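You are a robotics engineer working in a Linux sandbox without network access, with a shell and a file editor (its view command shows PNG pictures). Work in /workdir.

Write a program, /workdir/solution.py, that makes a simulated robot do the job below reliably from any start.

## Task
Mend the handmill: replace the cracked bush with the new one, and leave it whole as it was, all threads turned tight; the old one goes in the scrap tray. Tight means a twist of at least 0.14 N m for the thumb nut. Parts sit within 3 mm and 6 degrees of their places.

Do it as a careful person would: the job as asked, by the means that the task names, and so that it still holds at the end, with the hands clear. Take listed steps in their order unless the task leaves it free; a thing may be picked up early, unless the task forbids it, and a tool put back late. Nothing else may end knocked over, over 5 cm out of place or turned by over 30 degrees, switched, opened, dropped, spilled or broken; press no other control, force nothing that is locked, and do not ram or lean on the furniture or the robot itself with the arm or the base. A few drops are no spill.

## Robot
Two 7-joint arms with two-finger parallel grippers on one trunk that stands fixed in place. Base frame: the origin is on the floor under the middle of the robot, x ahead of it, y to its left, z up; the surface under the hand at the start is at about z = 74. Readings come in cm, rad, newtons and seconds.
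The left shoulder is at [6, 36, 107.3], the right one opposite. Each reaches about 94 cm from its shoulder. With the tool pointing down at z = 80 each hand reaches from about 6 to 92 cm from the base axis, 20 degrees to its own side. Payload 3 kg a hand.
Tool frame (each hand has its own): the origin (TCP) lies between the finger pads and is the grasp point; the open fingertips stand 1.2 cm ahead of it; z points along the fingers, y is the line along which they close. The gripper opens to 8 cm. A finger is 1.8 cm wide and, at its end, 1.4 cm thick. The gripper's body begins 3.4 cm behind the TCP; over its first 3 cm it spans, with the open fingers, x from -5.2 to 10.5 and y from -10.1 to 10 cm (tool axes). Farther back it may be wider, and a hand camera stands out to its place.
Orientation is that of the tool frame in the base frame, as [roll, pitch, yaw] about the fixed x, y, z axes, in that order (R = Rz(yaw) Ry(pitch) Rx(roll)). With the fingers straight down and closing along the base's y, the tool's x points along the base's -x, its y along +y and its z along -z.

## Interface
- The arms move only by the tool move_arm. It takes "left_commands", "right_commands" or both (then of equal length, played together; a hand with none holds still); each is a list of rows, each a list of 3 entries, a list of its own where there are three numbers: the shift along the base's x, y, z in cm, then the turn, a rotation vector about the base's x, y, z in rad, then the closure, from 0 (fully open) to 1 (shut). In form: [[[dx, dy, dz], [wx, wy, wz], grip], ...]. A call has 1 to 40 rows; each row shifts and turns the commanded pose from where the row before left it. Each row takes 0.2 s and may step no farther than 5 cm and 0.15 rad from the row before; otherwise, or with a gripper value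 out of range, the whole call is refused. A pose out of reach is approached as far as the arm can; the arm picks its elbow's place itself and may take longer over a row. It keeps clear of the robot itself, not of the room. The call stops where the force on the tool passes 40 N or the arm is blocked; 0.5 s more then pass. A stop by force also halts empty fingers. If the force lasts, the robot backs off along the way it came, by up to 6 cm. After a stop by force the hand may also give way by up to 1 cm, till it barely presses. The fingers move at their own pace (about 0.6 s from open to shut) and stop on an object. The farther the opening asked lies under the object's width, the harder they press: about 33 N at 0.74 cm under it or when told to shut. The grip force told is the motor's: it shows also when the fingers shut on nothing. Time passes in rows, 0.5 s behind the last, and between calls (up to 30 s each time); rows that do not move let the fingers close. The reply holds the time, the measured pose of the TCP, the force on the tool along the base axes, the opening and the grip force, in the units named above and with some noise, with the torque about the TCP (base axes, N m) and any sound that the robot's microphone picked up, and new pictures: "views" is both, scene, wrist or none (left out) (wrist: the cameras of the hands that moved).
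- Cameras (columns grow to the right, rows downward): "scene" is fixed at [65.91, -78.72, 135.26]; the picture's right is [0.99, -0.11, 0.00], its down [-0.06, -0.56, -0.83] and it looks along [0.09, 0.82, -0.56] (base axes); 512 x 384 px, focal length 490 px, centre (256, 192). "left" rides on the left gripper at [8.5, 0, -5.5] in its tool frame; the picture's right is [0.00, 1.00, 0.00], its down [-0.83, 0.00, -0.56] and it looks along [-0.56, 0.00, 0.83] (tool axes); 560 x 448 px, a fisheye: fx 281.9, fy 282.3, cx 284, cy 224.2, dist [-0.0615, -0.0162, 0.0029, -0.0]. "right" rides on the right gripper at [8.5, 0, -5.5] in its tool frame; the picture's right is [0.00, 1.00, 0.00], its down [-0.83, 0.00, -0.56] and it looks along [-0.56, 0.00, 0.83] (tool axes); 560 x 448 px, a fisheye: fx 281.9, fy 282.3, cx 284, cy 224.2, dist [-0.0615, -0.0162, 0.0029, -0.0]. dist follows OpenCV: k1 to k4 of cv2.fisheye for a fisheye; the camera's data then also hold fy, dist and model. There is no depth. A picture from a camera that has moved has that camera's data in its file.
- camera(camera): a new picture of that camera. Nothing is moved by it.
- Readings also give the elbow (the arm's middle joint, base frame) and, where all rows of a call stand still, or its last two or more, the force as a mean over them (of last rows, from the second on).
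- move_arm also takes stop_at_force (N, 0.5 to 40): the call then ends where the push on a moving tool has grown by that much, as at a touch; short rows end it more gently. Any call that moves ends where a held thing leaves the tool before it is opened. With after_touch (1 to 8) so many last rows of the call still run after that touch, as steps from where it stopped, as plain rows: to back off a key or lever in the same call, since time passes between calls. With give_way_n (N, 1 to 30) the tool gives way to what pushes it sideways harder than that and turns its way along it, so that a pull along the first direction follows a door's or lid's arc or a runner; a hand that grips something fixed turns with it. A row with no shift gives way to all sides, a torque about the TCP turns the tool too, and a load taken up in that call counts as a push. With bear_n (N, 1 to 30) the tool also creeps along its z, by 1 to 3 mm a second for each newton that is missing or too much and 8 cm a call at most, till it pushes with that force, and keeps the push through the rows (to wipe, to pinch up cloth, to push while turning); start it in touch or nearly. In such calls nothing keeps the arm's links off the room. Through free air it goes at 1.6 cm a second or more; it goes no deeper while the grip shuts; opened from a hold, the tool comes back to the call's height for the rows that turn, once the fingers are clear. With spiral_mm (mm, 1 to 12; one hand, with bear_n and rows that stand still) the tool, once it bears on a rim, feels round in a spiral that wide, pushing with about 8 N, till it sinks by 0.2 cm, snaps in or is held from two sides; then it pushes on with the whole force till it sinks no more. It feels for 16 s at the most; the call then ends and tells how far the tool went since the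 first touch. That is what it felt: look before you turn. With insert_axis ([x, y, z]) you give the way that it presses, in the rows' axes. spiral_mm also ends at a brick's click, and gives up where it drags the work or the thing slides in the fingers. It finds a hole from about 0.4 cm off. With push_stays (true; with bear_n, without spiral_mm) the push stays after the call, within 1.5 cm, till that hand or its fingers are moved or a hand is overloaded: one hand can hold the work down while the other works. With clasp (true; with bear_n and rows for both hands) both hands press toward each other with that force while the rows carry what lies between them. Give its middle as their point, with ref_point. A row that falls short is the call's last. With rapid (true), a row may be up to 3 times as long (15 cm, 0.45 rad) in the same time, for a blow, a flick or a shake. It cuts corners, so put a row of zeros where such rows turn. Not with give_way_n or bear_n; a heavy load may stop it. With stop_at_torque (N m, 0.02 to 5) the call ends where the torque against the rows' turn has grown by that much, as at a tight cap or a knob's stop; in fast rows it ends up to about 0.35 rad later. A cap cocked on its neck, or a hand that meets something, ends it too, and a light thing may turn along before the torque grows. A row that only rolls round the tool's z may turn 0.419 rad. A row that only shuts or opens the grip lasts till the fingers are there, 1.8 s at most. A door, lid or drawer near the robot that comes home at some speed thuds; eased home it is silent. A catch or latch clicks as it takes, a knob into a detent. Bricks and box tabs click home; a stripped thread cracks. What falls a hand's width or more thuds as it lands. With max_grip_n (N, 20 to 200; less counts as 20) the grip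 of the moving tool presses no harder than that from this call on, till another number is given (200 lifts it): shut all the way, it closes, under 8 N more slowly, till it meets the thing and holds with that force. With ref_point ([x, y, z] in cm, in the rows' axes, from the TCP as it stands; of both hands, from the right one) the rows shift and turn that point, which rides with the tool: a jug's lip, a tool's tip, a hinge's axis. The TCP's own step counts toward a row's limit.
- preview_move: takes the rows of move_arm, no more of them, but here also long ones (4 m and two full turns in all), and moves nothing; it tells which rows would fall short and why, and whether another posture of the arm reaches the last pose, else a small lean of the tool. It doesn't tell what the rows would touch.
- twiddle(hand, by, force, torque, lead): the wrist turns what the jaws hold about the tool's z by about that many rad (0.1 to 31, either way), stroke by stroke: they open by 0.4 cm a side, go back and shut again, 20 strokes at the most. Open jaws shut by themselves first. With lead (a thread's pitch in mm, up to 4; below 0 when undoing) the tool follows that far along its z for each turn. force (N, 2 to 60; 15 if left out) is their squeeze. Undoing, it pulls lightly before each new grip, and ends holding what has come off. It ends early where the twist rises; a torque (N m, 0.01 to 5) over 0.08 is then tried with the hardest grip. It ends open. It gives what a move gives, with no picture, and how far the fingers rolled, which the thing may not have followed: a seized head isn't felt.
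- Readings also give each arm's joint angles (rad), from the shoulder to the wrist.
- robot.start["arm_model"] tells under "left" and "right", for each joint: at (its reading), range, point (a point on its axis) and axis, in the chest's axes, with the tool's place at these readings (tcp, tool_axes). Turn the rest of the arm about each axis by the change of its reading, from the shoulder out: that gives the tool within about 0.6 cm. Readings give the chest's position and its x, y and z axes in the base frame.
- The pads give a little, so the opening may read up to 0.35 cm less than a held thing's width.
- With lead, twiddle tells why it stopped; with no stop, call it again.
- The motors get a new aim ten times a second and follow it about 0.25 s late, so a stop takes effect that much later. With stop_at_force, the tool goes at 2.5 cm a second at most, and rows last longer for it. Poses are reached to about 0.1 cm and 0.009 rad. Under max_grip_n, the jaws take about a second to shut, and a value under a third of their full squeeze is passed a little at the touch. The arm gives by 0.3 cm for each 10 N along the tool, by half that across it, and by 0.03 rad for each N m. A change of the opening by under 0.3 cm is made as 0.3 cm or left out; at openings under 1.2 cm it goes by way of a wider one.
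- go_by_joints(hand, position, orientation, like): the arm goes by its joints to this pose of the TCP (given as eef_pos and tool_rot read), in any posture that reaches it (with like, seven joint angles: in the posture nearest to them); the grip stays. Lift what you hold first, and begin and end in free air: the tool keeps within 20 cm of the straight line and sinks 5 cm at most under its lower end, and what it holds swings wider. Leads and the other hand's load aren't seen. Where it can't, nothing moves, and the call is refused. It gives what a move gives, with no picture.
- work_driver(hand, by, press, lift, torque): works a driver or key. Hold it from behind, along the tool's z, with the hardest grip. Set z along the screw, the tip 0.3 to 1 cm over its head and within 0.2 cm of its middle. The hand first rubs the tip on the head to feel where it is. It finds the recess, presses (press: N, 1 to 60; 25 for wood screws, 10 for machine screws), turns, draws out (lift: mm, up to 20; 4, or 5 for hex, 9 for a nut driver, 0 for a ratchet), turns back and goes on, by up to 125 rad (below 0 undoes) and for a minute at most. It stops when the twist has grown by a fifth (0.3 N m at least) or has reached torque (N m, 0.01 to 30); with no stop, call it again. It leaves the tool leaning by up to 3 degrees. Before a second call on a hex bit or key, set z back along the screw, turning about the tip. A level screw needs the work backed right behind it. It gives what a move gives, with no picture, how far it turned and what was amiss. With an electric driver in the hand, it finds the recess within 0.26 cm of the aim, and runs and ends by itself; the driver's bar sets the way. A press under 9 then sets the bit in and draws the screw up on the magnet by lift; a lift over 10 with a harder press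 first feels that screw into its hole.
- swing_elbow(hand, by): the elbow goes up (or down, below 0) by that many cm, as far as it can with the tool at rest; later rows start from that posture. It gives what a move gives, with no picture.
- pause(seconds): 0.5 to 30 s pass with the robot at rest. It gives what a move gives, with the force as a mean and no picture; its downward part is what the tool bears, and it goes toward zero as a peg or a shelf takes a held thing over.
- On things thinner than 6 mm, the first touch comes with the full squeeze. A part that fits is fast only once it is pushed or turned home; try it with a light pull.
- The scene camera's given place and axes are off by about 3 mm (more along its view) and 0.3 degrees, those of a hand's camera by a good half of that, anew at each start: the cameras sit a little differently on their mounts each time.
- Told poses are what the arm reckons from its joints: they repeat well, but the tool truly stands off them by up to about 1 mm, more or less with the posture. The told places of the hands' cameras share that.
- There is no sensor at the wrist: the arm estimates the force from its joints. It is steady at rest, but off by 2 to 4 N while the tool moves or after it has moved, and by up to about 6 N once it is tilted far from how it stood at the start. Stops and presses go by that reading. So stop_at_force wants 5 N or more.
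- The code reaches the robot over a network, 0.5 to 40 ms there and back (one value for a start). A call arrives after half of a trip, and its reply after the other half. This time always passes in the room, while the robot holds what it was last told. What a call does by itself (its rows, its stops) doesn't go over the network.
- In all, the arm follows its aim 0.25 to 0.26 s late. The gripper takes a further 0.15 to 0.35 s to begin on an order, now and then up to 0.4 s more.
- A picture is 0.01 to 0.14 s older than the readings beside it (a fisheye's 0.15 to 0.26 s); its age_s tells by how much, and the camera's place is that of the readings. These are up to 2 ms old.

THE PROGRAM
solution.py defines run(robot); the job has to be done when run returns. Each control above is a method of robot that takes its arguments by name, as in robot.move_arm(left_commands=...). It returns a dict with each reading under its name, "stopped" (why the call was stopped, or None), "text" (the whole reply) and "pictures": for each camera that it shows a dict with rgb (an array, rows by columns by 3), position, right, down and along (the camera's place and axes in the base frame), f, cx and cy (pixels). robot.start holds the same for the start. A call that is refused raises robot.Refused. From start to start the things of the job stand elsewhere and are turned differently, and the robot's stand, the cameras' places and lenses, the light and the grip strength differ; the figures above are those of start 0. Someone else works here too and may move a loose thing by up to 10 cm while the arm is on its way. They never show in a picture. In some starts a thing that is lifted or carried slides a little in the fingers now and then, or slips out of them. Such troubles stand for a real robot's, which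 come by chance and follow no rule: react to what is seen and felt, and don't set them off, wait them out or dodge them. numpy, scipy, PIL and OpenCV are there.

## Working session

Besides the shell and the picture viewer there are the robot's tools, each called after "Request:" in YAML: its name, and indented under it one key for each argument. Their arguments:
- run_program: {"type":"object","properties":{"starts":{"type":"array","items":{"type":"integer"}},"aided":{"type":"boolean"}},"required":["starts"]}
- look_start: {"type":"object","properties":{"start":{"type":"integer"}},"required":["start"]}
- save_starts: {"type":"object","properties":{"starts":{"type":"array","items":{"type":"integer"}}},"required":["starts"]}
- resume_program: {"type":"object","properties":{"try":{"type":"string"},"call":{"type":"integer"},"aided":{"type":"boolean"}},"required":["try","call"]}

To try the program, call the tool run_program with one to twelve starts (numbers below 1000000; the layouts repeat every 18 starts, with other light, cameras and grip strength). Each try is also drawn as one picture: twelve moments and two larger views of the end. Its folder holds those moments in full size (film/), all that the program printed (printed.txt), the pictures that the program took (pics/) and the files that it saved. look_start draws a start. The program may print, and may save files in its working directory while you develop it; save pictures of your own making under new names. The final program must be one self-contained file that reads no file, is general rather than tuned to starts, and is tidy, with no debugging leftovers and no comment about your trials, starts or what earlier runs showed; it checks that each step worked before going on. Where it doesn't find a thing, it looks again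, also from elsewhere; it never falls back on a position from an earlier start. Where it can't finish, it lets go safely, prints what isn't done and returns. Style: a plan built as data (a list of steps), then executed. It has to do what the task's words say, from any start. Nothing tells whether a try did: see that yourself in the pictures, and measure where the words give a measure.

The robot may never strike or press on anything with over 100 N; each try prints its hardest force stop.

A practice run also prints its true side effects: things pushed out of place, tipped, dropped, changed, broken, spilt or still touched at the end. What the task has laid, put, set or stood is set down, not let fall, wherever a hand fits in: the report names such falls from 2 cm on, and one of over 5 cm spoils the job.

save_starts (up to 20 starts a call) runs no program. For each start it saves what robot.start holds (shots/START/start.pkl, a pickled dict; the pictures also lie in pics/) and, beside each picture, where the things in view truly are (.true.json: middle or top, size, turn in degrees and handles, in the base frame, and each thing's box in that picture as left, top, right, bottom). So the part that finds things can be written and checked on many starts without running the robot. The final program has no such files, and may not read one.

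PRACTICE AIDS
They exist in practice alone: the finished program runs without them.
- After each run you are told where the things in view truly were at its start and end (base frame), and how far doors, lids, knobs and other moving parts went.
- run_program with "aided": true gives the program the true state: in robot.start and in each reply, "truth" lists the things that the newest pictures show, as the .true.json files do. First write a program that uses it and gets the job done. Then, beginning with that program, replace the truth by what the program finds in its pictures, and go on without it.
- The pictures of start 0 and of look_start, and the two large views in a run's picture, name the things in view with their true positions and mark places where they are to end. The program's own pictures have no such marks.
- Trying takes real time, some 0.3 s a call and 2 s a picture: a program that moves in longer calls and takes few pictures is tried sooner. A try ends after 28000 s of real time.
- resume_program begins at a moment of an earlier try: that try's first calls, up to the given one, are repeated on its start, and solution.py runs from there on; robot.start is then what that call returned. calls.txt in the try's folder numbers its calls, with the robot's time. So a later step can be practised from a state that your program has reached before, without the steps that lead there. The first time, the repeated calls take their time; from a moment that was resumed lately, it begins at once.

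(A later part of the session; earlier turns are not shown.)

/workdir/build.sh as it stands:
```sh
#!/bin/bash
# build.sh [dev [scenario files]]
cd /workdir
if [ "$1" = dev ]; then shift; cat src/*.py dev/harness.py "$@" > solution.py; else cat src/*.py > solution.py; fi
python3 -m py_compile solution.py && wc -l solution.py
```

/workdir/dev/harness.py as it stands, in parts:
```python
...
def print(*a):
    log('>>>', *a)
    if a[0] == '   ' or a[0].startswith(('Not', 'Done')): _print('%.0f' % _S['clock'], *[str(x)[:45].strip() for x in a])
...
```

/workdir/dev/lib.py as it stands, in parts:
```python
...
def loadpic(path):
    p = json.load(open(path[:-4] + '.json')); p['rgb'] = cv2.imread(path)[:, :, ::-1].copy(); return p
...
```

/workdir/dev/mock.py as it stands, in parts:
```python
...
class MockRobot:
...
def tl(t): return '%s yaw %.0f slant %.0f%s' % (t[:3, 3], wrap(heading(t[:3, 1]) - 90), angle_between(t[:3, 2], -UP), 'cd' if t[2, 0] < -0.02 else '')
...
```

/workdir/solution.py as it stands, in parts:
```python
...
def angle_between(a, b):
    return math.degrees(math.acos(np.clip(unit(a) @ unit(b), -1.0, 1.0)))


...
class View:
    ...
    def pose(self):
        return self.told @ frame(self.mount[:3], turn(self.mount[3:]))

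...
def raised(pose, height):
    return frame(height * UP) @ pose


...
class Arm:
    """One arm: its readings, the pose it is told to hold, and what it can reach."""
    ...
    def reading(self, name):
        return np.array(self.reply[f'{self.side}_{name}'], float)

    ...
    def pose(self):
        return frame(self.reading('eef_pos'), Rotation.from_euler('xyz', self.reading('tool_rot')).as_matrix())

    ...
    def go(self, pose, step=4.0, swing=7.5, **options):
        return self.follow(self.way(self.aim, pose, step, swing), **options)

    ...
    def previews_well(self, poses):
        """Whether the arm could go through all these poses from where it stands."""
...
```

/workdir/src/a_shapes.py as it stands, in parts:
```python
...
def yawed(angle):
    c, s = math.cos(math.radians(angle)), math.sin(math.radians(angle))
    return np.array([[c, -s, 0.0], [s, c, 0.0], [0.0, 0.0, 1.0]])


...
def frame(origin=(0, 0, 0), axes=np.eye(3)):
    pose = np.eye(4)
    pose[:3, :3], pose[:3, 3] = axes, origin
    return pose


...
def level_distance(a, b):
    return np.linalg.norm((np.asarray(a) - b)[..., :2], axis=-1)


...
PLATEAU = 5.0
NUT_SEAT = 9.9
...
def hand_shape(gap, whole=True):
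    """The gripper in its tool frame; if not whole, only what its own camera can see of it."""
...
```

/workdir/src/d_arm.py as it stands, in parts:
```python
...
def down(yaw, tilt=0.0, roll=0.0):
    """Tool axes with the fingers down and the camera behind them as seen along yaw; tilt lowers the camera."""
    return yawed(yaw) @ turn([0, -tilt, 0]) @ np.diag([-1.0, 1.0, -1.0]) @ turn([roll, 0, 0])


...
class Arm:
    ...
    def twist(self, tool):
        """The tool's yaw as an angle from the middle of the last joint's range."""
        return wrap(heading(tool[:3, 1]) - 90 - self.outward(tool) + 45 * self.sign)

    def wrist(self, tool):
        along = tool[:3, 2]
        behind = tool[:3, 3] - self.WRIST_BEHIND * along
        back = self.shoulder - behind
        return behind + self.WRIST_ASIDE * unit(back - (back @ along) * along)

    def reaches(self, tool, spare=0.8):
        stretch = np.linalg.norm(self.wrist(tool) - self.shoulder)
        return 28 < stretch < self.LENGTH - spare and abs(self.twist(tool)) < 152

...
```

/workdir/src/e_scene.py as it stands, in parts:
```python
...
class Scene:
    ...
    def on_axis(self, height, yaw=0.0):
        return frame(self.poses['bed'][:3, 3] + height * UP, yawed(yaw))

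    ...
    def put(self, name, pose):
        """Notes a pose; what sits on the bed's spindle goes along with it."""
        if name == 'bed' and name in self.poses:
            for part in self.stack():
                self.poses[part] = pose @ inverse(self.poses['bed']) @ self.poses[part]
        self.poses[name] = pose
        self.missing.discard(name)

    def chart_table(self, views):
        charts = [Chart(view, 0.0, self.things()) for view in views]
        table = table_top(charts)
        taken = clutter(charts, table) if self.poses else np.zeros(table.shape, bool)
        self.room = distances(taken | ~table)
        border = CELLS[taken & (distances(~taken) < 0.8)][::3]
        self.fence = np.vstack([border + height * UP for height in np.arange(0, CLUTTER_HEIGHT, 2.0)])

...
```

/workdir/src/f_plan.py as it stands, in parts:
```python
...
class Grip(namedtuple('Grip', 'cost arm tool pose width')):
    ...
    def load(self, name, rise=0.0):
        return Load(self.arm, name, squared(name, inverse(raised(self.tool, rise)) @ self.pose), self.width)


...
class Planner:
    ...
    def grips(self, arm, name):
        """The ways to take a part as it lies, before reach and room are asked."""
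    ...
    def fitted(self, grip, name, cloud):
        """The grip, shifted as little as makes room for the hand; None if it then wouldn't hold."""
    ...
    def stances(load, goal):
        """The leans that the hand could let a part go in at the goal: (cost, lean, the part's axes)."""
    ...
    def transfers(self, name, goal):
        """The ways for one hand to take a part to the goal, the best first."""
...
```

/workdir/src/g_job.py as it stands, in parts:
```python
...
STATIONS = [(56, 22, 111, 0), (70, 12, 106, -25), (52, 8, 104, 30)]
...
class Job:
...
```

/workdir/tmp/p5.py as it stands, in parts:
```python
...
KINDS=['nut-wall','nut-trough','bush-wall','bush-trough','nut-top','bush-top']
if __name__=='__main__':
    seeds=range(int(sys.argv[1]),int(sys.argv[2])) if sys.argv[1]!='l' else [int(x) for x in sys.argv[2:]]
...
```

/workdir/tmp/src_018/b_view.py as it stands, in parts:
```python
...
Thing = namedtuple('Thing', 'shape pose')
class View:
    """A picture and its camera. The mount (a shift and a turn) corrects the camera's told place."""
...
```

Request:
run_program:
  starts: [412,413,414,415,416,417,418,419,420,421,422,423]

```text
start 412: the program ran to its end; ended at 458 s after 142 calls; force stops 0; side effects: none; picture: runs/026_start412/film.png
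truly, at the start (base frame, cm): bed stone middle [76.4, -4.0, 79.6], turned -74.0 degrees; new bush middle [91.6, -25.6, 75.8], turned -179.0 degrees; runner stone middle [76.4, -4.0, 84.5], turned 76.0 degrees; thumb nut middle [76.4, -4.0, 84.9], turned -74.0 degrees; cracked bush middle [76.4, -4.0, 80.8], turned -74.0 degrees; scrap tray top [64.8, 16.1, 74.4], turned -127.0 degrees; scrap tray middle [64.8, 16.1, 75.1], turned -127.0 degrees
truly, at the end (base frame, cm): bed stone middle [76.4, -4.0, 79.6], turned -74.0 degrees; new bush middle [93.3, -20.3, 75.8], turned 174.0 degrees; runner stone middle [76.1, -31.0, 79.4], turned 94.0 degrees; thumb nut middle [58.1, -17.1, 75.0], turned -54.0 degrees; cracked bush middle [64.6, 16.0, 76.2], turned -79.0 degrees; scrap tray top [64.8, 16.1, 74.4], turned -127.0 degrees
find the mill, the tray and the new bush
unscrew the thumb nut
lay the thumb nut aside
lift off the runner
put the cracked bush in the scrap tray
put the new bush on the spindle
    no hand can take the new bush
    no hand can take the new bush
    no hand can take the new bush
    no hand can take the new bush
    no hand can take the new bush
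    no hand can take the new bush
    no hand can take the new bush
    no hand can take the new bush
Not done: put the new bush on the spindle; put the runner back; put the thumb nut back and turn it tight; take the hands away

start 413: the program ran to its end; ended at 539 s after 208 calls; force stops 0; side effects: none; picture: runs/026_start413/film.png
truly, at the start (base frame, cm): bed stone middle [68.4, -20.6, 79.6], turned -84.0 degrees; new bush middle [57.4, -36.8, 75.8], turned -178.0 degrees; runner stone middle [68.4, -20.6, 84.5], turned 66.0 degrees; thumb nut middle [68.4, -20.6, 84.9], turned -84.0 degrees; cracked bush middle [68.4, -20.6, 80.8], turned -84.0 degrees; scrap tray top [77.5, 7.8, 74.4], turned -94.0 degrees
truly, at the end (base frame, cm): bed stone middle [68.3, -20.6, 79.6], turned -84.0 degrees; new bush middle [68.3, -20.7, 80.8], turned -163.0 degrees; runner stone middle [68.4, -20.6, 84.5], turned 65.0 degrees; thumb nut middle [68.3, -20.6, 84.9], turned -15.0 degrees; cracked bush middle [77.3, 5.6, 76.2], turned 125.0 degrees; scrap tray top [77.5, 7.8, 74.4], turned -94.0 degrees
find the mill, the tray and the new bush
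unscrew the thumb nut
lay the thumb nut aside
lift off the runner
put the cracked bush in the scrap tray
put the new bush on the spindle
put the runner back
put the thumb nut back and turn it tight
take the hands away
Done: the handmill is mended.

start 414: the program ran to its end; ended at 576 s after 215 calls; force stops 0; side effects: none; picture: runs/026_start414/film.png
truly, at the start (base frame, cm): bed stone middle [78.9, -14.7, 79.6], turned -36.0 degrees; new bush middle [72.4, -31.6, 75.8], turned 96.0 degrees; runner stone middle [78.9, -14.7, 84.5], turned 114.0 degrees; thumb nut middle [78.9, -14.7, 84.9], turned -36.0 degrees; cracked bush middle [78.9, -14.7, 80.8], turned -36.0 degrees; scrap tray top [89.0, 16.6, 74.4], turned -59.0 degrees
truly, at the end (base frame, cm): bed stone middle [78.8, -14.7, 79.6], turned -36.0 degrees; new bush middle [78.8, -14.8, 80.8], turned 112.0 degrees; runner stone middle [78.8, -14.7, 84.5], turned 114.0 degrees; thumb nut middle [78.8, -14.7, 84.9], turned -76.0 degrees; cracked bush middle [88.8, 16.7, 76.2], turned -50.0 degrees; scrap tray top [89.0, 16.6, 74.4], turned -59.0 degrees
find the mill, the tray and the new bush
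unscrew the thumb nut
lay the thumb nut aside
lift off the runner
put the cracked bush in the scrap tray
put the new bush on the spindle
put the runner back
put the thumb nut back and turn it tight
take the hands away
Done: the handmill is mended.

start 415: the program ran to its end; ended at 538 s after 205 calls; force stops 0; side effects: none; picture: runs/026_start415/film.png
truly, at the start (base frame, cm): bed stone middle [81.0, -11.9, 79.6], turned -88.0 degrees; new bush middle [58.2, -12.3, 75.8], turned 137.0 degrees; runner stone middle [81.0, -11.9, 84.5], turned 62.0 degrees; thumb nut middle [81.0, -11.9, 84.9], turned -88.0 degrees; cracked bush middle [81.0, -11.9, 80.8], turned -88.0 degrees; scrap tray top [70.2, 7.0, 74.4], turned -92.0 degrees; scrap tray middle [70.2, 7.0, 75.1], turned -92.0 degrees
truly, at the end (base frame, cm): bed stone middle [80.8, -11.8, 79.6], turned -88.0 degrees; new bush middle [80.8, -11.9, 80.8], turned 129.0 degrees; runner stone middle [80.8, -11.8, 84.5], turned 63.0 degrees; thumb nut middle [80.8, -11.8, 84.9], turned -11.0 degrees; cracked bush middle [70.0, 7.0, 76.2], turned -81.0 degrees; scrap tray top [70.2, 7.0, 74.4], turned -92.0 degrees
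find the mill, the tray and the new bush
unscrew the thumb nut
lay the thumb nut aside
lift off the runner
put the cracked bush in the scrap tray
put the new bush on the spindle
put the runner back
put the thumb nut back and turn it tight
take the hands away
Done: the handmill is mended.

start 416: the program ran to its end; ended at 528 s after 205 calls; force stops 0; side effects: none; picture: runs/026_start416/film.png
truly, at the start (base frame, cm): bed stone middle [70.1, -18.6, 79.6], turned -118.0 degrees; new bush middle [88.4, -11.3, 75.8], turned -85.0 degrees; runner stone middle [70.1, -18.6, 84.5], turned 32.0 degrees; thumb nut middle [70.1, -18.6, 84.9], turned -118.0 degrees; cracked bush middle [70.1, -18.6, 80.8], turned -118.0 degrees; scrap tray top [67.6, 9.1, 74.4], turned -83.0 degrees; scrap tray middle [67.6, 9.1, 75.1], turned -83.0 degrees
truly, at the end (base frame, cm): bed stone middle [70.1, -18.7, 79.6], turned -119.0 degrees; new bush middle [70.1, -18.7, 80.8], turned 94.0 degrees; runner stone middle [70.2, -18.7, 84.5], turned 31.0 degrees; thumb nut middle [70.1, -18.7, 84.9], turned -59.0 degrees; cracked bush middle [67.9, 9.0, 76.2], turned -97.0 degrees; scrap tray top [67.6, 9.1, 74.4], turned -83.0 degrees
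find the mill, the tray and the new bush
unscrew the thumb nut
lay the thumb nut aside
lift off the runner
put the cracked bush in the scrap tray
put the new bush on the spindle
put the runner back
put the thumb nut back and turn it tight
take the hands away
Done: the handmill is mended.

start 417: the program ran to its end; ended at 607 s after 237 calls; force stops 0; side effects: none; picture: runs/026_start417/film.png
truly, at the start (base frame, cm): bed stone middle [80.0, -6.7, 79.6], turned -37.0 degrees; new bush middle [79.9, -29.2, 75.8], turned 115.0 degrees; runner stone middle [80.0, -6.7, 84.5], turned 113.0 degrees; thumb nut middle [80.0, -6.7, 84.9], turned -37.0 degrees; scrap tray top [86.1, 17.4, 74.4], turned -70.0 degrees
truly, at the end (base frame, cm): bed stone middle [79.8, -6.8, 79.6], turned -37.0 degrees; runner stone middle [79.9, -6.7, 84.5], turned 112.0 degrees; thumb nut middle [79.8, -6.8, 84.9], turned 91.0 degrees; cracked bush middle [86.4, 17.4, 76.2], turned -20.0 degrees; scrap tray top [86.1, 17.4, 74.4], turned -70.0 degrees
find the mill, the tray and the new bush
unscrew the thumb nut
lay the thumb nut aside
    the thumb nut slipped out of the fingers
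lift off the runner
put the cracked bush in the scrap tray
put the new bush on the spindle
put the runner back
put the thumb nut back and turn it tight
take the hands away
Done: the handmill is mended.

start 418: the program ran to its end; ended at 562 s after 209 calls; force stops 0; side effects: none; picture: runs/026_start418/film.png
truly, at the start (base frame, cm): bed stone middle [75.2, -1.4, 79.6], turned -123.0 degrees; new bush middle [74.5, -21.4, 75.8], turned -21.0 degrees; runner stone middle [75.2, -1.4, 84.5], turned 27.0 degrees; thumb nut middle [75.2, -1.4, 84.9], turned -123.0 degrees; cracked bush middle [75.2, -1.4, 80.8], turned -123.0 degrees; scrap tray top [72.9, 23.0, 74.4], turned -124.0 degrees; scrap tray middle [72.9, 23.0, 75.1], turned -124.0 degrees
truly, at the end (base frame, cm): bed stone middle [75.2, -1.5, 79.6], turned -123.0 degrees; new bush middle [75.3, -1.5, 80.8], turned -9.0 degrees; runner stone middle [75.2, -1.5, 84.5], turned 28.0 degrees; thumb nut middle [75.2, -1.5, 84.9], turned -21.0 degrees; cracked bush middle [73.0, 22.8, 76.2], turned -104.0 degrees; scrap tray top [72.9, 23.0, 74.4], turned -124.0 degrees
find the mill, the tray and the new bush
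unscrew the thumb nut
lay the thumb nut aside
lift off the runner
put the cracked bush in the scrap tray
put the new bush on the spindle
put the runner back
put the thumb nut back and turn it tight
take the hands away
Done: the handmill is mended.

start 419: the program ran to its end; ended at 563 s after 230 calls; force stops 0; side effects: none; picture: runs/026_start419/film.png
truly, at the start (base frame, cm): bed stone middle [64.3, 5.1, 79.6], turned -96.0 degrees; new bush middle [80.7, 4.8, 75.8], turned 137.0 degrees; runner stone middle [64.3, 5.2, 84.5], turned 54.0 degrees; thumb nut middle [64.3, 5.1, 84.9], turned -96.0 degrees; cracked bush middle [64.3, 5.1, 80.8], turned -96.0 degrees; scrap tray top [78.0, 24.3, 74.4], turned -78.0 degrees; scrap tray middle [78.0, 24.3, 75.1], turned -78.0 degrees
truly, at the end (base frame, cm): bed stone middle [64.2, 5.2, 79.6], turned -96.0 degrees; new bush middle [64.2, 5.1, 80.8], turned 118.0 degrees; runner stone middle [64.2, 5.1, 84.5], turned 54.0 degrees; thumb nut middle [64.2, 5.2, 84.9], turned 121.0 degrees; cracked bush middle [78.1, 24.3, 76.2], turned -76.0 degrees; scrap tray top [78.0, 24.3, 74.4], turned -78.0 degrees
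find the mill, the tray and the new bush
unscrew the thumb nut
lay the thumb nut aside
lift off the runner
put the cracked bush in the scrap tray
put the new bush on the spindle
put the runner back
put the thumb nut back and turn it tight
take the hands away
Done: the handmill is mended.

start 420: the program ran to its end; ended at 649 s after 254 calls; force stops 0; side effects: none; picture: runs/026_start420/film.png
truly, at the start (base frame, cm): bed stone middle [71.3, -0.2, 79.6], turned -107.0 degrees; new bush middle [74.1, -19.1, 75.8], turned -119.0 degrees; runner stone middle [71.3, -0.2, 84.5], turned 43.0 degrees; thumb nut middle [71.3, -0.2, 84.9], turned -107.0 degrees; cracked bush middle [71.3, -0.2, 80.8], turned -107.0 degrees; scrap tray top [68.9, 23.5, 74.4], turned -61.0 degrees; scrap tray middle [68.9, 23.5, 75.1], turned -61.0 degrees
truly, at the end (base frame, cm): bed stone middle [71.4, -0.3, 79.6], turned -108.0 degrees; new bush middle [71.4, -0.3, 80.8], turned -106.0 degrees; runner stone middle [71.5, -0.3, 84.5], turned 41.0 degrees; thumb nut middle [71.4, -0.3, 84.9], turned -109.0 degrees; cracked bush middle [68.8, 23.5, 76.2], turned -94.0 degrees; scrap tray top [68.9, 23.5, 74.4], turned -61.0 degrees
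find the mill, the tray and the new bush
unscrew the thumb nut
lay the thumb nut aside
lift off the runner
    the runner slipped out of the fingers
put the cracked bush in the scrap tray
put the new bush on the spindle
put the runner back
put the thumb nut back and turn it tight
take the hands away
Done: the handmill is mended.

start 421: the program ran to its end; ended at 619 s after 240 calls; force stops 0; side effects: none; picture: runs/026_start421/film.png
truly, at the start (base frame, cm): bed stone middle [76.7, -5.9, 79.6], turned -126.0 degrees; new bush middle [78.1, -22.3, 75.8], turned 40.0 degrees; runner stone middle [76.7, -5.9, 84.5], turned 24.0 degrees; thumb nut middle [76.7, -5.9, 84.9], turned -126.0 degrees; scrap tray top [90.3, 16.1, 74.4], turned -58.0 degrees
truly, at the end (base frame, cm): bed stone middle [76.7, -6.0, 79.6], turned -126.0 degrees; new bush middle [76.7, -6.0, 80.8], turned 46.0 degrees; runner stone middle [76.8, -6.0, 84.5], turned 26.0 degrees; thumb nut middle [76.7, -6.0, 84.9], turned -26.0 degrees; cracked bush middle [89.3, 17.7, 76.2], turned 131.0 degrees; scrap tray top [90.3, 16.1, 74.4], turned -58.0 degrees
find the mill, the tray and the new bush
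unscrew the thumb nut
lay the thumb nut aside
lift off the runner
put the cracked bush in the scrap tray
put the new bush on the spindle
put the runner back
put the thumb nut back and turn it tight
take the hands away
Done: the handmill is mended.

start 422: the program ran to its end; ended at 524 s after 210 calls; force stops 0; side effects: none; picture: runs/026_start422/film.png
truly, at the start (base frame, cm): bed stone middle [67.0, -11.8, 79.6], turned -90.0 degrees; new bush middle [80.4, -18.6, 75.8], turned -111.0 degrees; runner stone middle [67.0, -11.8, 84.5], turned 60.0 degrees; thumb nut middle [67.0, -11.8, 84.9], turned -90.0 degrees; cracked bush middle [67.0, -11.8, 80.8], turned -90.0 degrees; scrap tray top [72.2, 6.5, 74.4], turned -114.0 degrees; scrap tray middle [72.2, 6.5, 75.1], turned -114.0 degrees
truly, at the end (base frame, cm): bed stone middle [67.0, -11.9, 79.6], turned -90.0 degrees; new bush middle [67.0, -11.9, 80.8], turned -105.0 degrees; runner stone middle [67.0, -11.9, 84.5], turned 60.0 degrees; thumb nut middle [67.0, -11.9, 84.9], turned -10.0 degrees; cracked bush middle [72.0, 6.4, 76.2], turned -78.0 degrees; scrap tray top [72.2, 6.5, 74.4], turned -114.0 degrees
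find the mill, the tray and the new bush
unscrew the thumb nut
lay the thumb nut aside
lift off the runner
put the cracked bush in the scrap tray
put the new bush on the spindle
put the runner back
put the thumb nut back and turn it tight
take the hands away
Done: the handmill is mended.

start 423: the program ran to its end; ended at 562 s after 205 calls; force stops 0; side effects: none; picture: runs/026_start423/film.png
truly, at the start (base frame, cm): bed stone middle [75.6, -11.3, 79.6], turned -111.0 degrees; new bush middle [82.8, -28.3, 75.8], turned -155.0 degrees; runner stone middle [75.6, -11.3, 84.5], turned 39.0 degrees; thumb nut middle [75.6, -11.3, 84.9], turned -111.0 degrees; cracked bush middle [75.6, -11.3, 80.8], turned -111.0 degrees; scrap tray top [80.4, 16.6, 74.4], turned -85.0 degrees
truly, at the end (base frame, cm): bed stone middle [75.5, -11.3, 79.6], turned -111.0 degrees; new bush middle [75.5, -11.2, 80.8], turned -137.0 degrees; runner stone middle [75.5, -11.2, 84.5], turned 39.0 degrees; thumb nut middle [75.5, -11.3, 84.9], turned -60.0 degrees; cracked bush middle [80.5, 16.6, 76.2], turned -94.0 degrees; scrap tray top [80.4, 16.6, 74.4], turned -85.0 degrees
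find the mill, the tray and the new bush
unscrew the thumb nut
lay the thumb nut aside
lift off the runner
put the cracked bush in the scrap tray
put the new bush on the spindle
put the runner back
put the thumb nut back and turn it tight
take the hands away
Done: the handmill is mended.
```

View /workdir/runs/026_start412/film.png

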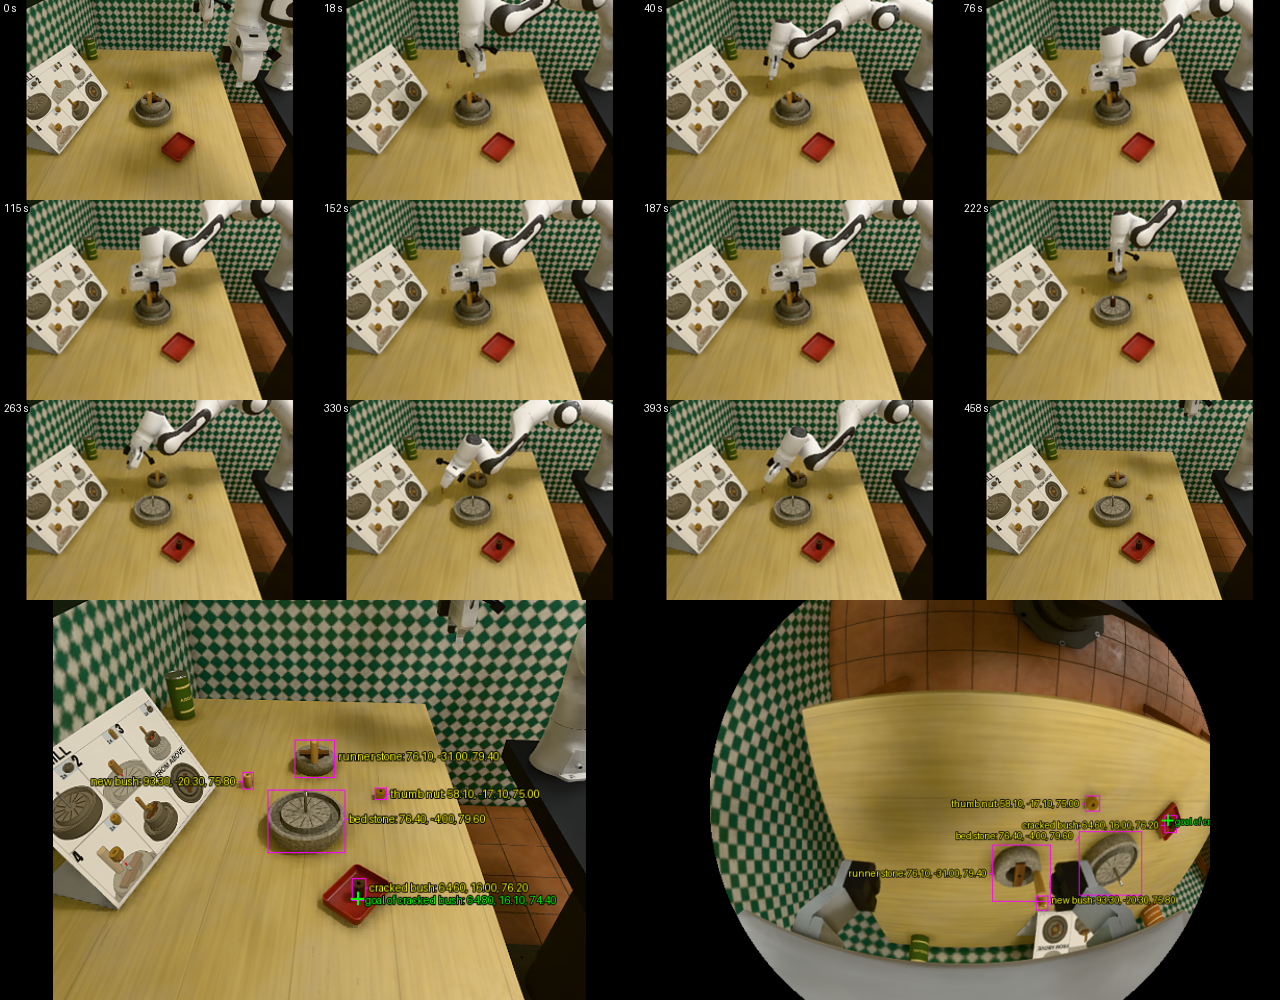

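```bash
cd /workdir && cat tmp/p1.py && cat dev/mock.py && ls runs/026_start412/pics | grep png | tr '\n' ' '
```

```text
exec(open('/workdir/dev/mock.py').read())
for s in map(int,sys.argv[1:]):
    j=job_of(s); sc,pl=j.scene,j.planner
    min(j.arms, key=lambda arm: level_distance(arm.shoulder, sc.poses['bed'][:3, 3])).distrust=0.0
    print(s,'bed',sc.poses['bed'][:2,3],'yaw',sc.runner_yaw,'bush',sc.poses['new bush'][:2,3],'tray',sc.poses['tray'][:2,3])
    try:
        (_,a,_,t),dt=timed(next,pl.wrenches()); print('   wrench',a.side,tl(t),'%.1fs'%dt)
        for n,g in [('thumb nut','table'),('runner','table'),('cracked bush','tray'),('new bush','spindle'),('runner','spindle'),('thumb nut','spindle')]: carry(j,n,g)
    except Trouble as e: print('   TROUBLE',e)
exec(open('/workdir/dev/lib.py').read())
import time, os
class MockRobot:
    Refused=RuntimeError
    def __init__(s):
        s.start={}
        for h,p in (('left',[66.93,14.31,109.22]),('right',[48.67,-31,106.94])):
            s.start[h+'_eef_pos']=p; s.start[h+'_tool_rot']=[-3.1416,0,-3.1416]; s.start[h+'_finger_gap']=8.0; s.start[h+'_joint angles']=[0]*7
    def preview_move(s,**k): return {'text':'every row is in reach'}
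def tl(t): return '%s yaw %.0f slant %.0f%s' % (t[:3, 3], wrap(heading(t[:3, 1]) - 90), angle_between(t[:3, 2], -UP), 'cd' if t[2, 0] < -0.02 else '')
def scene_of(s):
    f='/workdir/tmp/scene%d.pkl'%s
    if not os.path.exists(f):
        L=log11(s); T=L[7]['truth']|L[1]['truth']|L[0]['truth']; vs=[mkview(e) for e in L[:2]]
        sc=Scene()
        sc.poses.update(bed=frame(tpose(T,'bed stone')[:3,3]),tray=tpose(T,'scrap tray')); sc.put('cracked bush',sc.on_axis(PLATEAU)); sc.put('thumb nut',sc.on_axis(NUT_SEAT))
        sc.runner_yaw=T['runner stone']['yaw']
        sc.put('runner',sc.on_axis(PLATEAU,sc.runner_yaw)); sc.put('new bush',tpose(T,'new bush')); sc.chart_table(vs)
        pickle.dump(sc.__dict__,open(f,'wb'))
    sc=Scene(); sc.__dict__.update(pickle.load(open(f,'rb'))); return sc
def job_of(s):
    j=Job(MockRobot()); j.scene=j.planner.scene=scene_of(s)
    for a in j.arms: a.aim=a.home
    return j
def timed(f,*a):
    t=time.time(); r=f(*a); return r,time.time()-t
def carry(j,name,goal):
    sc,pl=j.scene,j.planner
    for _ in range(4):
        if j.is_at(name,goal): return True
        slant=lean(sc.poses[name]); stages=[goal,'middle','table']
        if goal=='spindle' and slant>35: stages=['table']
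        t0=time.time()
        stage,grip=next(((st,g.choice) for st in stages if (g:=next(pl.transfers(name,st),None))),(None,None))
        if grip is None: print('   NO GRIP',name,goal,'%.1fs'%(time.time()-t0)); return False
        t1=time.time()
        a=grip.arm
        if 'spindle' in (stage, sc.place_of(name)): a.distrust=0.0
        for o in j.arms:
            if o is not a: o.aim=o.home
        r1=pl.route(a,raised(grip.tool,HOVER)); a.aim=grip.tool
        sc.put(name,grip.pose); src=sc.place_of(name)
        load=grip.load(name); sc.poses.pop(name)
        if src=='spindle': a.aim=raised(a.aim,SPINDLE_TIP+0.5-PARTS[name].seat-PARTS[name].mouth)
        end=next(pl.placings(load,stage,a.aim[:3,3])).choice
        r2=pl.route(a,raised(end@inverse(load.pose),pl.rise(name,stage) if stage=='spindle' else 4),load)
        a.aim=raised(end@inverse(load.pose),HOVER); ln=lean(end); target=end
        target=settled(name,target)
        sc.put(name,target)
        print('   %s->%s %s %s | end %s lean %.0f %s rows %d %d top %.0f  t %.1f+%.1f'%(name,stage,a.side,tl(grip.tool),end[:2,3],ln,tl(a.aim).split(']')[1],len(r1),len(r2),max(p[2,3] for p in r2),t1-t0,time.time()-t1))
def recorded(run, n=None):
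    R=pickle.load(open('/workdir/runs/%s/rec.pkl'%run,'rb')); e=R['rec'][-1] if n is None else [r for r in R['rec'] if r['n']<=n][-1]
    j=Job(MockRobot()); sc=j.scene
    sc.poses=dict(e['poses']); sc.missing=set(e['missing']); sc.room=R['room'].astype(float); sc.fence=R['fence'].astype(float)
    for a in j.arms: a.aim=a.home
    return j,R,e
def recview(run,e):
    R=pickle.load(open('/workdir/runs/%s/rec.pkl'%run,'rb'))['rec']
    k=[r['n'] for r in R].index(e['n'])
    f=sorted((p for p in glob.glob('/workdir/runs/%s/pics/*.png'%run) if not os.path.basename(p).startswith('000')), key=lambda p:int(os.path.basename(p).split('_')[0]))
    p=f[k]; d=json.load(open(p[:-4]+'.json'))
    assert np.linalg.norm(np.array(d['position'])-apply(e['tool'],CAMERA))<0.9, (p,k)
    return View(loadpic(p),e['mount'].copy(),Thing(hand_shape(round(e['gap'],1),False),e['tool']))
000_left.png 000_right.png 000_scene.png 003_left.png 008_right.png 011_right.png 014_right.png 017_right.png 020_right.png 023_right.png 028_right.png 059_right.png 066_right.png 070_right.png 079_right.png 086_right.png 091_right.png 101_right.png 107_right.png 111_right.png 113_right.png 115_right.png 118_right.png 120_right.png 123_right.png 125_right.png 128_right.png 130_right.png 132_right.png 135_right.png 137_right.png 139_right.png 142_right.png 144_right.png 146_right.png 149_right.png 151_right.png 153_right.png 156_right.png 158_right.png 160_right.png 162_right.png 165_right.png 167_right.png 169_right.png 171_right.png 174_right.png 
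```

```bash
cd /workdir && cat dev/lib.py | head -40; cat > tmp/r412.py <<'EOF'
exec(open('/workdir/dev/mock.py').read())
def scene412():
    j=Job(MockRobot()); sc=j.scene
    for a in j.arms: a.aim=a.home
    vs=[]
    for f,sg in (('003_left',1),('008_right',-1)):
        x,y,z,yaw=STATIONS[0]
        vs.append(View(loadpic('/workdir/runs/026_start412/pics/%s.png'%f),None,Thing(hand_shape(8.0,False),frame([x,y*sg,z],down(0)))))
    sc.poses['bed']=frame([76.4,-4.0,74]); sc.poses['tray']=frame([64.8,16.1,74],yawed(-127))
    for n,h in (('cracked bush',PLATEAU),('runner',PLATEAU),('thumb nut',NUT_SEAT)): sc.put(n,sc.on_axis(h))
    sc.chart_table(vs); sc.runner_yaw=76
    sc.put('runner',frame([76.1,-31,74],yawed(94))); sc.put('thumb nut',frame([58.1,-17.1,74])); sc.put('cracked bush',frame([64.6,16,74.4]))
    j.arms[1].distrust=0
    return j
if __name__=='__main__':
  for b in ([91.6,-25.6,74],[93.3,-20.3,74]):
    for drop in ((),('fence',),('runner',),('fence','runner')):
        j=scene412(); sc=j.scene; sc.put('new bush',frame(b))
        if 'fence' in drop: sc.fence=np.zeros((0,3))
        if 'runner' in drop: sc.put('runner',frame([55,-35,74]))
        out=[]
        for g in ('spindle','middle','table'):
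            w=next(j.planner.transfers('new bush',g),None); out.append(w and tl(w.choice.tool))
        print(b,drop,out)
  f=scene412().scene.fence; f=f[f[:,2]<75]
  for b in ([91.6,-25.6,74],[93.3,-20.3,74]): d=level_distance(f,np.array(b)); print(d.min(), f[d.argmin()])
EOF
python3 tmp/r412.py
```

```text
import glob, pickle, sys, json
for f in sorted(glob.glob('/workdir/src/*.py')): exec(compile(open(f).read(), f, 'exec'))
def save(path, im): cv2.imwrite(path, np.ascontiguousarray(np.clip(im,0,255).astype(np.uint8)[:,:,::-1]))
def loadpic(path):
    p = json.load(open(path[:-4] + '.json')); p['rgb'] = cv2.imread(path)[:, :, ::-1].copy(); return p
def overlay(view, things, size=400, others=(), raw=None, pad=1.25, half=None):
    pts = [view.project(apply(t.pose, outline(t.shape, t.pose, view, [o for o in list(things)+list(others) if o is not t])[0])) for t in things]
    allp = np.vstack(pts)
    if not len(allp): allp = view.project(things[0].pose[:3,3][None])
    c = (allp.min(0)+allp.max(0))/2; h = half or max(20,(allp.max(0)-allp.min(0)).max()/2*pad); k = size/(2*h)
    M = np.array([[k,0,size/2-k*c[0]],[0,k,size/2-k*c[1]]])
    im = cv2.warpAffine(view.rgb if raw is None else raw, M, (size,size), flags=cv2.INTER_CUBIC)
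    im = (255*(np.clip(im,0,255)/255.)**0.7).astype(np.uint8)
    for p,col in zip(pts,[(0,255,255),(255,0,255),(0,0,255),(0,255,0)]):
        for u in p: cv2.circle(im, tuple(np.round((M[:,:2]@u+M[:,2])*16).astype(int)), 18, col, -1, cv2.LINE_AA, 4)
    return im
def label(im, s):
    im=np.ascontiguousarray(im); cv2.putText(im,s,(3,14),0,0.45,(0,0,0),3); cv2.putText(im,s,(3,14),0,0.45,(255,255,255),1); return im
def sheet(path, ims, cols):
    ims=list(ims)
    while len(ims)%cols: ims.append(np.zeros_like(ims[0]))
    save(path, np.vstack([np.hstack(ims[i:i+cols]) for i in range(0,len(ims),cols)]))
def log11(s): return pickle.load(open('/workdir/runs/011_start%d/log.pkl'%s,'rb'))
S11=[18,19,20,21,23,24,27,28,32,33,34,35]
np.set_printoptions(precision=2, suppress=True, linewidth=200)
def mkview(e, m=None):
    return View(e['pic'], m, Thing(hand_shape(e['gap'], False), frame(e['pos'], e['rot'])))
def tpose(T, name):
    t=T[name]; c=np.array(t['centre'],float); c[2]=t['foot_top_z'][0]
    return frame(c, turn(UP*t['yaw']))
[91.6, -25.6, 74] () ['[ 91.6 -25.6  77.2] yaw 165 slant 28', '[ 91.6 -25.6  77.2] yaw 165 slant 28', '[ 91.6 -25.6  77.2] yaw 165 slant 28']
[91.6, -25.6, 74] ('fence',) ['[ 91.6 -25.6  77.2] yaw 165 slant 28', '[ 91.6 -25.6  77.2] yaw 165 slant 28', '[ 91.6 -25.6  77.2] yaw 165 slant 28']
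[91.6, -25.6, 74] ('runner',) ['[ 91.6 -25.6  77.2] yaw 165 slant 28', '[ 91.6 -25.6  77.2] yaw 165 slant 28', '[ 91.6 -25.6  77.2] yaw 165 slant 28']
[91.6, -25.6, 74] ('fence', 'runner') ['[ 91.6 -25.6  77.2] yaw 165 slant 28', '[ 91.6 -25.6  77.2] yaw 165 slant 28', '[ 91.6 -25.6  77.2] yaw 165 slant 28']
[93.3, -20.3, 74] () [None, None, None]
[93.3, -20.3, 74] ('fence',) [None, None, None]
[93.3, -20.3, 74] ('runner',) [None, None, None]
[93.3, -20.3, 74] ('fence', 'runner') [None, None, None]
13.701094846763164 [103. -18.  74.]
9.773944955850737 [102.5 -17.   74. ]
```

```bash
cd /workdir && cat > tmp/r412b.py <<'EOF'
exec(open('/workdir/tmp/r412.py').read().split("if __name__")[0])
j=scene412(); sc=j.scene; pl=j.planner; arm=j.arms[1]
sc.put('new bush',frame([93.3,-20.3,74]))
G=list(pl.grips(arm,'new bush'))
print(len(G), sum(arm.reaches(g.tool) for g in G))
st=lambda t: np.linalg.norm(arm.wrist(t)-arm.shoulder)
for g in sorted(G,key=lambda g: st(g.tool))[:6]: print(tl(g.tool), '%.1f twist %.0f'%(st(g.tool), arm.twist(g.tool)))
R=[g for g in G if arm.reaches(g.tool)]
cloud=sc.cloud('new bush')
for g in sorted(R,key=cheapest)[:12]:
    f=pl.fitted(g,'new bush',cloud)
    print(tl(g.tool),'%.0f'%g.cost,'%.1f'%st(g.tool), 'stance',[s[:2] for s in pl.stances(g.load('new bush',rise=0.5),'table')][:2],'fitted',f is not None)
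for tilt in range(20,75,5):
    t=frame([93.3,-20.3,77.2],down(10,tilt)); t2=frame([93.3,-20.3,77.2],down(165,-tilt)); print(tilt,'%.1f %.1f'%(st(t),st(t2)), arm.twist(t), arm.twist(t2))
EOF
python3 tmp/r412b.py
```

```text
3288 0
[ 93.3 -20.3  77.2] yaw -161 slant 56 71.2 twist 144
[ 93.3 -20.3  77.2] yaw 19 slant 56cd 71.2 twist -36
[ 93.3 -20.3  77.2] yaw -178 slant 49 71.2 twist 127
[ 93.3 -20.3  77.2] yaw 2 slant 49cd 71.2 twist -53
[ 93.3 -20.3  77.2] yaw 167 slant 49 71.2 twist 112
[ 93.3 -20.3  77.2] yaw -13 slant 49cd 71.2 twist -68
20 74.6 75.1 -45.19507350529324 109.80492649470676
25 73.5 74.1 -45.19507350529324 109.80492649470676
30 72.6 73.3 -45.19507350529324 109.80492649470676
35 72.0 72.6 -45.19507350529324 109.80492649470676
40 71.5 72.1 -45.19507350529324 109.80492649470676
45 71.2 71.7 -45.19507350529324 109.80492649470676
50 71.2 71.4 -45.19507350529324 109.80492649470676
55 71.4 71.3 -45.19507350529324 109.80492649470676
60 71.8 71.2 -45.19507350529324 109.80492649470676
65 72.4 71.2 -45.19507350529324 109.80492649470676
70 73.3 71.2 -45.19507350529324 109.80492649470676
```

```bash
cd /workdir && cat > dev/stretch.py <<'EOF'


def run(robot):
    arm = Arm(robot, 'right')
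    for yaw, tilt in ((175, -48), (-5, 48)):
        arm.go(arm.home)
        axes = down(yaw, tilt)
        def at(stretch):
            return min((frame([x, -42, 84], axes) for x in np.arange(80, 105, 0.02)), key=lambda t: abs(np.linalg.norm(arm.wrist(t) - arm.shoulder) - stretch))
        arm.go(raised(at(69), 8))
        for s in (70.5, 71.1, 71.4, 71.6, 71.8, 72.0, 72.3):
            t = at(s)
            ok = arm.previews_well([t])
            arm.go(raised(t, 6)); st = arm.go(t, step=0.5, stop_at_force=10)
            print(yaw, s, ok, np.round((arm.pose - t)[:3, 3], 2), 'ang %.1f' % angle_between(arm.pose[:3, 2], t[:3, 2]), arm.reading('joint angles')[3], arm.reading('wrist_force'), st and st[:60])
        arm.go(raised(at(69), 8))
EOF
cat src/*.py dev/stretch.py > solution.py; python3 -m py_compile solution.py && echo ok
```

```text
ok
```

Request:
run_program:
  starts: [412]
  aided: true

```text
start 412: the program ran to its end; ended at 49 s after 48 calls; force stops 0; side effects: none; picture: runs/027_start412/film.png
truly, at the start (base frame, cm): bed stone middle [76.4, -4.0, 79.6], turned -74.0 degrees; new bush middle [91.6, -25.6, 75.8], turned -179.0 degrees; runner stone middle [76.4, -4.0, 84.5], turned 76.0 degrees; thumb nut middle [76.4, -4.0, 84.9], turned -74.0 degrees; cracked bush middle [76.4, -4.0, 80.8], turned -74.0 degrees; scrap tray top [64.8, 16.1, 74.4], turned -127.0 degrees; scrap tray middle [64.8, 16.1, 75.1], turned -127.0 degrees
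truly, at the end (base frame, cm): bed stone middle [76.4, -4.0, 79.6], turned -74.0 degrees; new bush middle [91.6, -25.6, 75.8], turned -179.0 degrees; runner stone middle [76.4, -4.0, 84.5], turned 76.0 degrees; thumb nut middle [76.4, -4.0, 84.9], turned -74.0 degrees; scrap tray top [64.8, 16.1, 74.4], turned -127.0 degrees; argan oil tin middle [123.0, -60.0, 81.5], turned -115.0 degrees; scrap tray middle [64.8, 16.1, 75.1], turned -127.0 degrees
175 70.5 True [-0.08 -0.02 -0.02] ang 0.2 0.81 [-1.2  0.1  2.6] None
175 71.1 True [-0.05 -0.03  0.04] ang 0.2 0.714 [1.2 1.4 2.4] None
175 71.4 True [-0.05  0.   -0.03] ang 0.2 0.654 [0.  2.2 2.7] None
175 71.6 True [-0.01  0.02 -0.02] ang 0.2 0.595 [-1.2  0.8  3.6] None
175 71.8 True [-0.07 -0.06  0.07] ang 0.1 0.529 [-0.5  2.8  2.2] None
175 72.0 True [-0.12 -0.07 -0.08] ang 0.2 0.48 [0.2 1.4 3.4] None
175 72.3 True [-0.4  -0.06  0.04] ang 0.2 0.445 [-1.4  1.4  2.5] None
-5 70.5 False [ 0.04 -0.03  2.95] ang 18.8 0.396 [-0.3  1.   1. ] the arm fell short
-5 71.1 False [-0.66  0.02  2.97] ang 19.2 0.44 [-0.1  0.2  0.5] the arm fell short
-5 71.4 False [-1.16 -0.03  3.08] ang 20.4 0.487 [-0.2  1.2  0.6] the arm fell short
-5 71.6 False [-1.48  0.07  3.02] ang 20.8 0.447 [-0.6  1.2  1.8] the arm fell short
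-5 71.8 False [-1.99  0.06  3.03] ang 22.3 0.489 [-1.5  0.3  0.8] the arm fell short
-5 72.0 False [-2.41  0.06  3.09] ang 23.2 0.45 [-1.4  2.2  0.7] the arm fell short
-5 72.3 False [-2.89  0.09  3.06] ang 24.0 0.469 [-0.5  1.6  2.2] the arm fell short
```

```bash
cd /workdir && ./build.sh
```

```text
1791 solution.py
```

View /workdir/runs/027_start412/film.png

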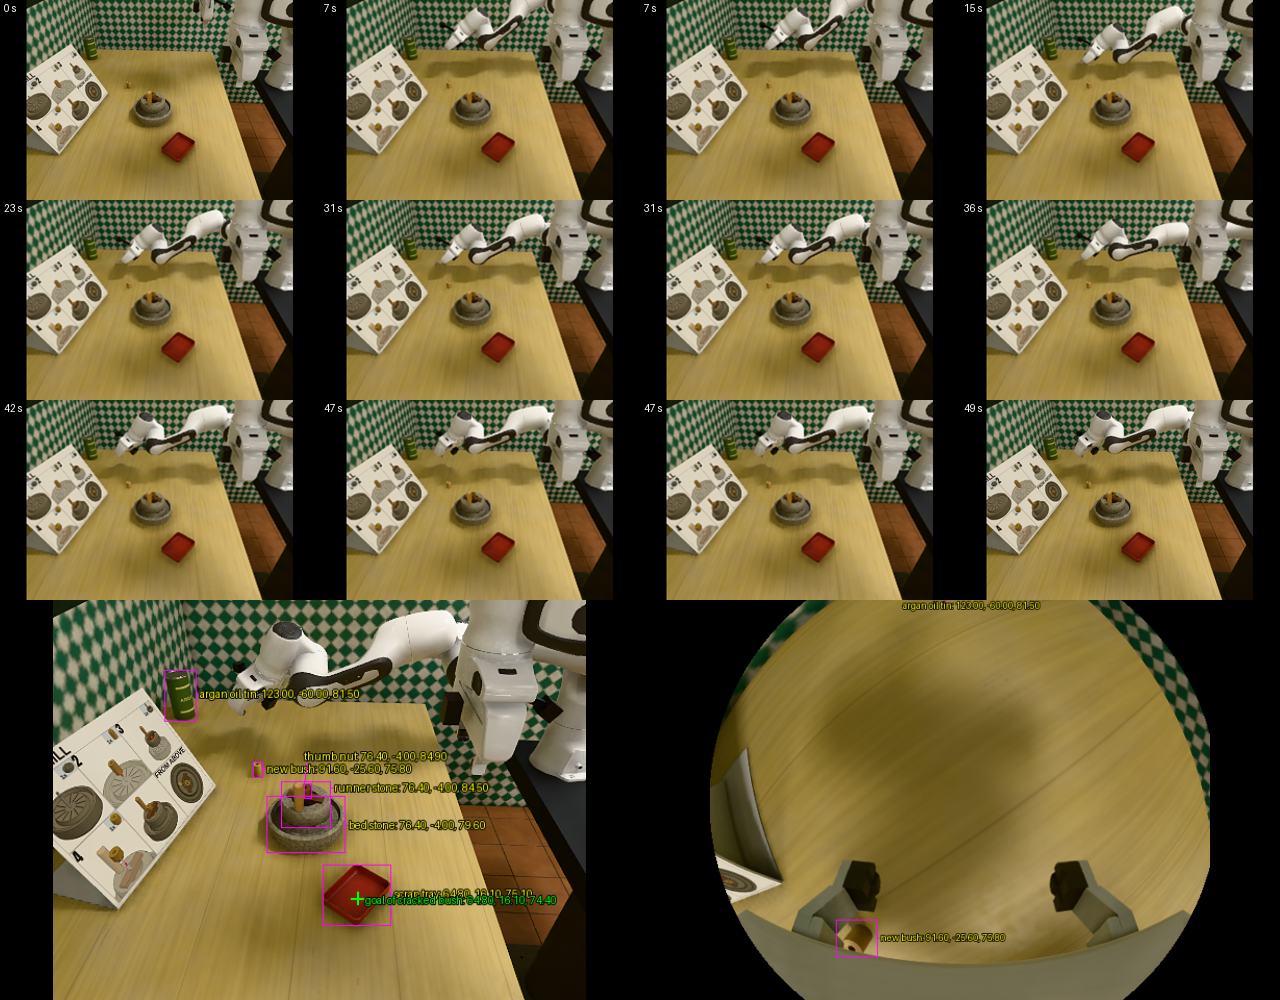

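```bash
cd /workdir && awk '{printf "%s:%s:%s  ", $1,$2,$4}' runs/027_start412/calls.txt; grep -h "preview" runs/01[6-9]_start*/log.txt runs/02[01]_start*/log.txt | cut -c1-200 | sed 's/^ *[0-9.]* #[0-9]* *//' | cut -c1-130 | sort | uniq -c | sort -rn | head -8
```

```text
1:1.8:move_arm  2:7.4:move_arm  3:7.4:preview_move  4:8.1:move_arm  5:11.0:move_arm  6:11.0:preview_move  7:11.9:move_arm  8:14.8:move_arm  9:14.9:preview_move  10:15.8:move_arm  11:18.7:move_arm  12:18.7:preview_move  13:19.7:move_arm  14:22.6:move_arm  15:22.7:preview_move  16:23.6:move_arm  17:26.5:move_arm  18:26.5:preview_move  19:27.6:move_arm  20:30.6:move_arm  21:30.6:preview_move  22:31.6:move_arm  23:34.7:move_arm  24:35.6:move_arm  25:36.3:move_arm  26:37.9:move_arm  27:37.9:preview_move  28:38.7:move_arm  29:39.4:move_arm  30:39.4:preview_move  31:40.1:move_arm  32:40.8:move_arm  33:40.9:preview_move  34:41.6:move_arm  35:42.3:move_arm  36:42.4:preview_move  37:43.2:move_arm  38:44.0:move_arm  39:44.0:preview_move  40:44.9:move_arm  41:45.7:move_arm  42:45.7:preview_move  43:46.4:move_arm  44:47.1:move_arm  45:47.1:preview_move  46:48.0:move_arm  47:48.7:move_arm  48:49.4:move_arm        2 preview right hand would fall short: row 7, 8, 9, 10, 11, 12, 13 (row 7: the arm is stretched; short by 2.0 cm and 0.297 rad; anot
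      2 preview left hand would fall short: row 1, 2, 3, 4, 5 (row 1: the arm is stretched; short by 0.6 cm and 0.262 rad; another posture
      2 preview left hand would fall short: row 1, 2, 3, 4, 5 (row 1: the arm is stretched; short by 0.6 cm and 0.227 rad; another posture
      2 preview left hand would fall short: row 1, 2, 3, 4 (row 1: the arm is stretched; short by 0.8 cm and 0.332 rad; another posture of
      1 preview right hand would fall short: row 8, 9, 10, 11, 12, 13 (row 8: the arm is stretched; short by 4.3 cm and 0.681 rad; another
      1 preview right hand would fall short: row 8, 9, 10, 11, 12, 13 (row 8: the arm is stretched; short by 4.0 cm and 0.646 rad; another
      1 preview right hand would fall short: row 6, 7, 8, 9, 10, 11, 12 (row 6: the arm is stretched; short by 0.4 cm and 0.07 rad; anothe
      1 preview right hand would fall short: row 2 (row 2: the arm is stretched; short by 1.6 cm and 0.122 rad; another posture of the arm
```

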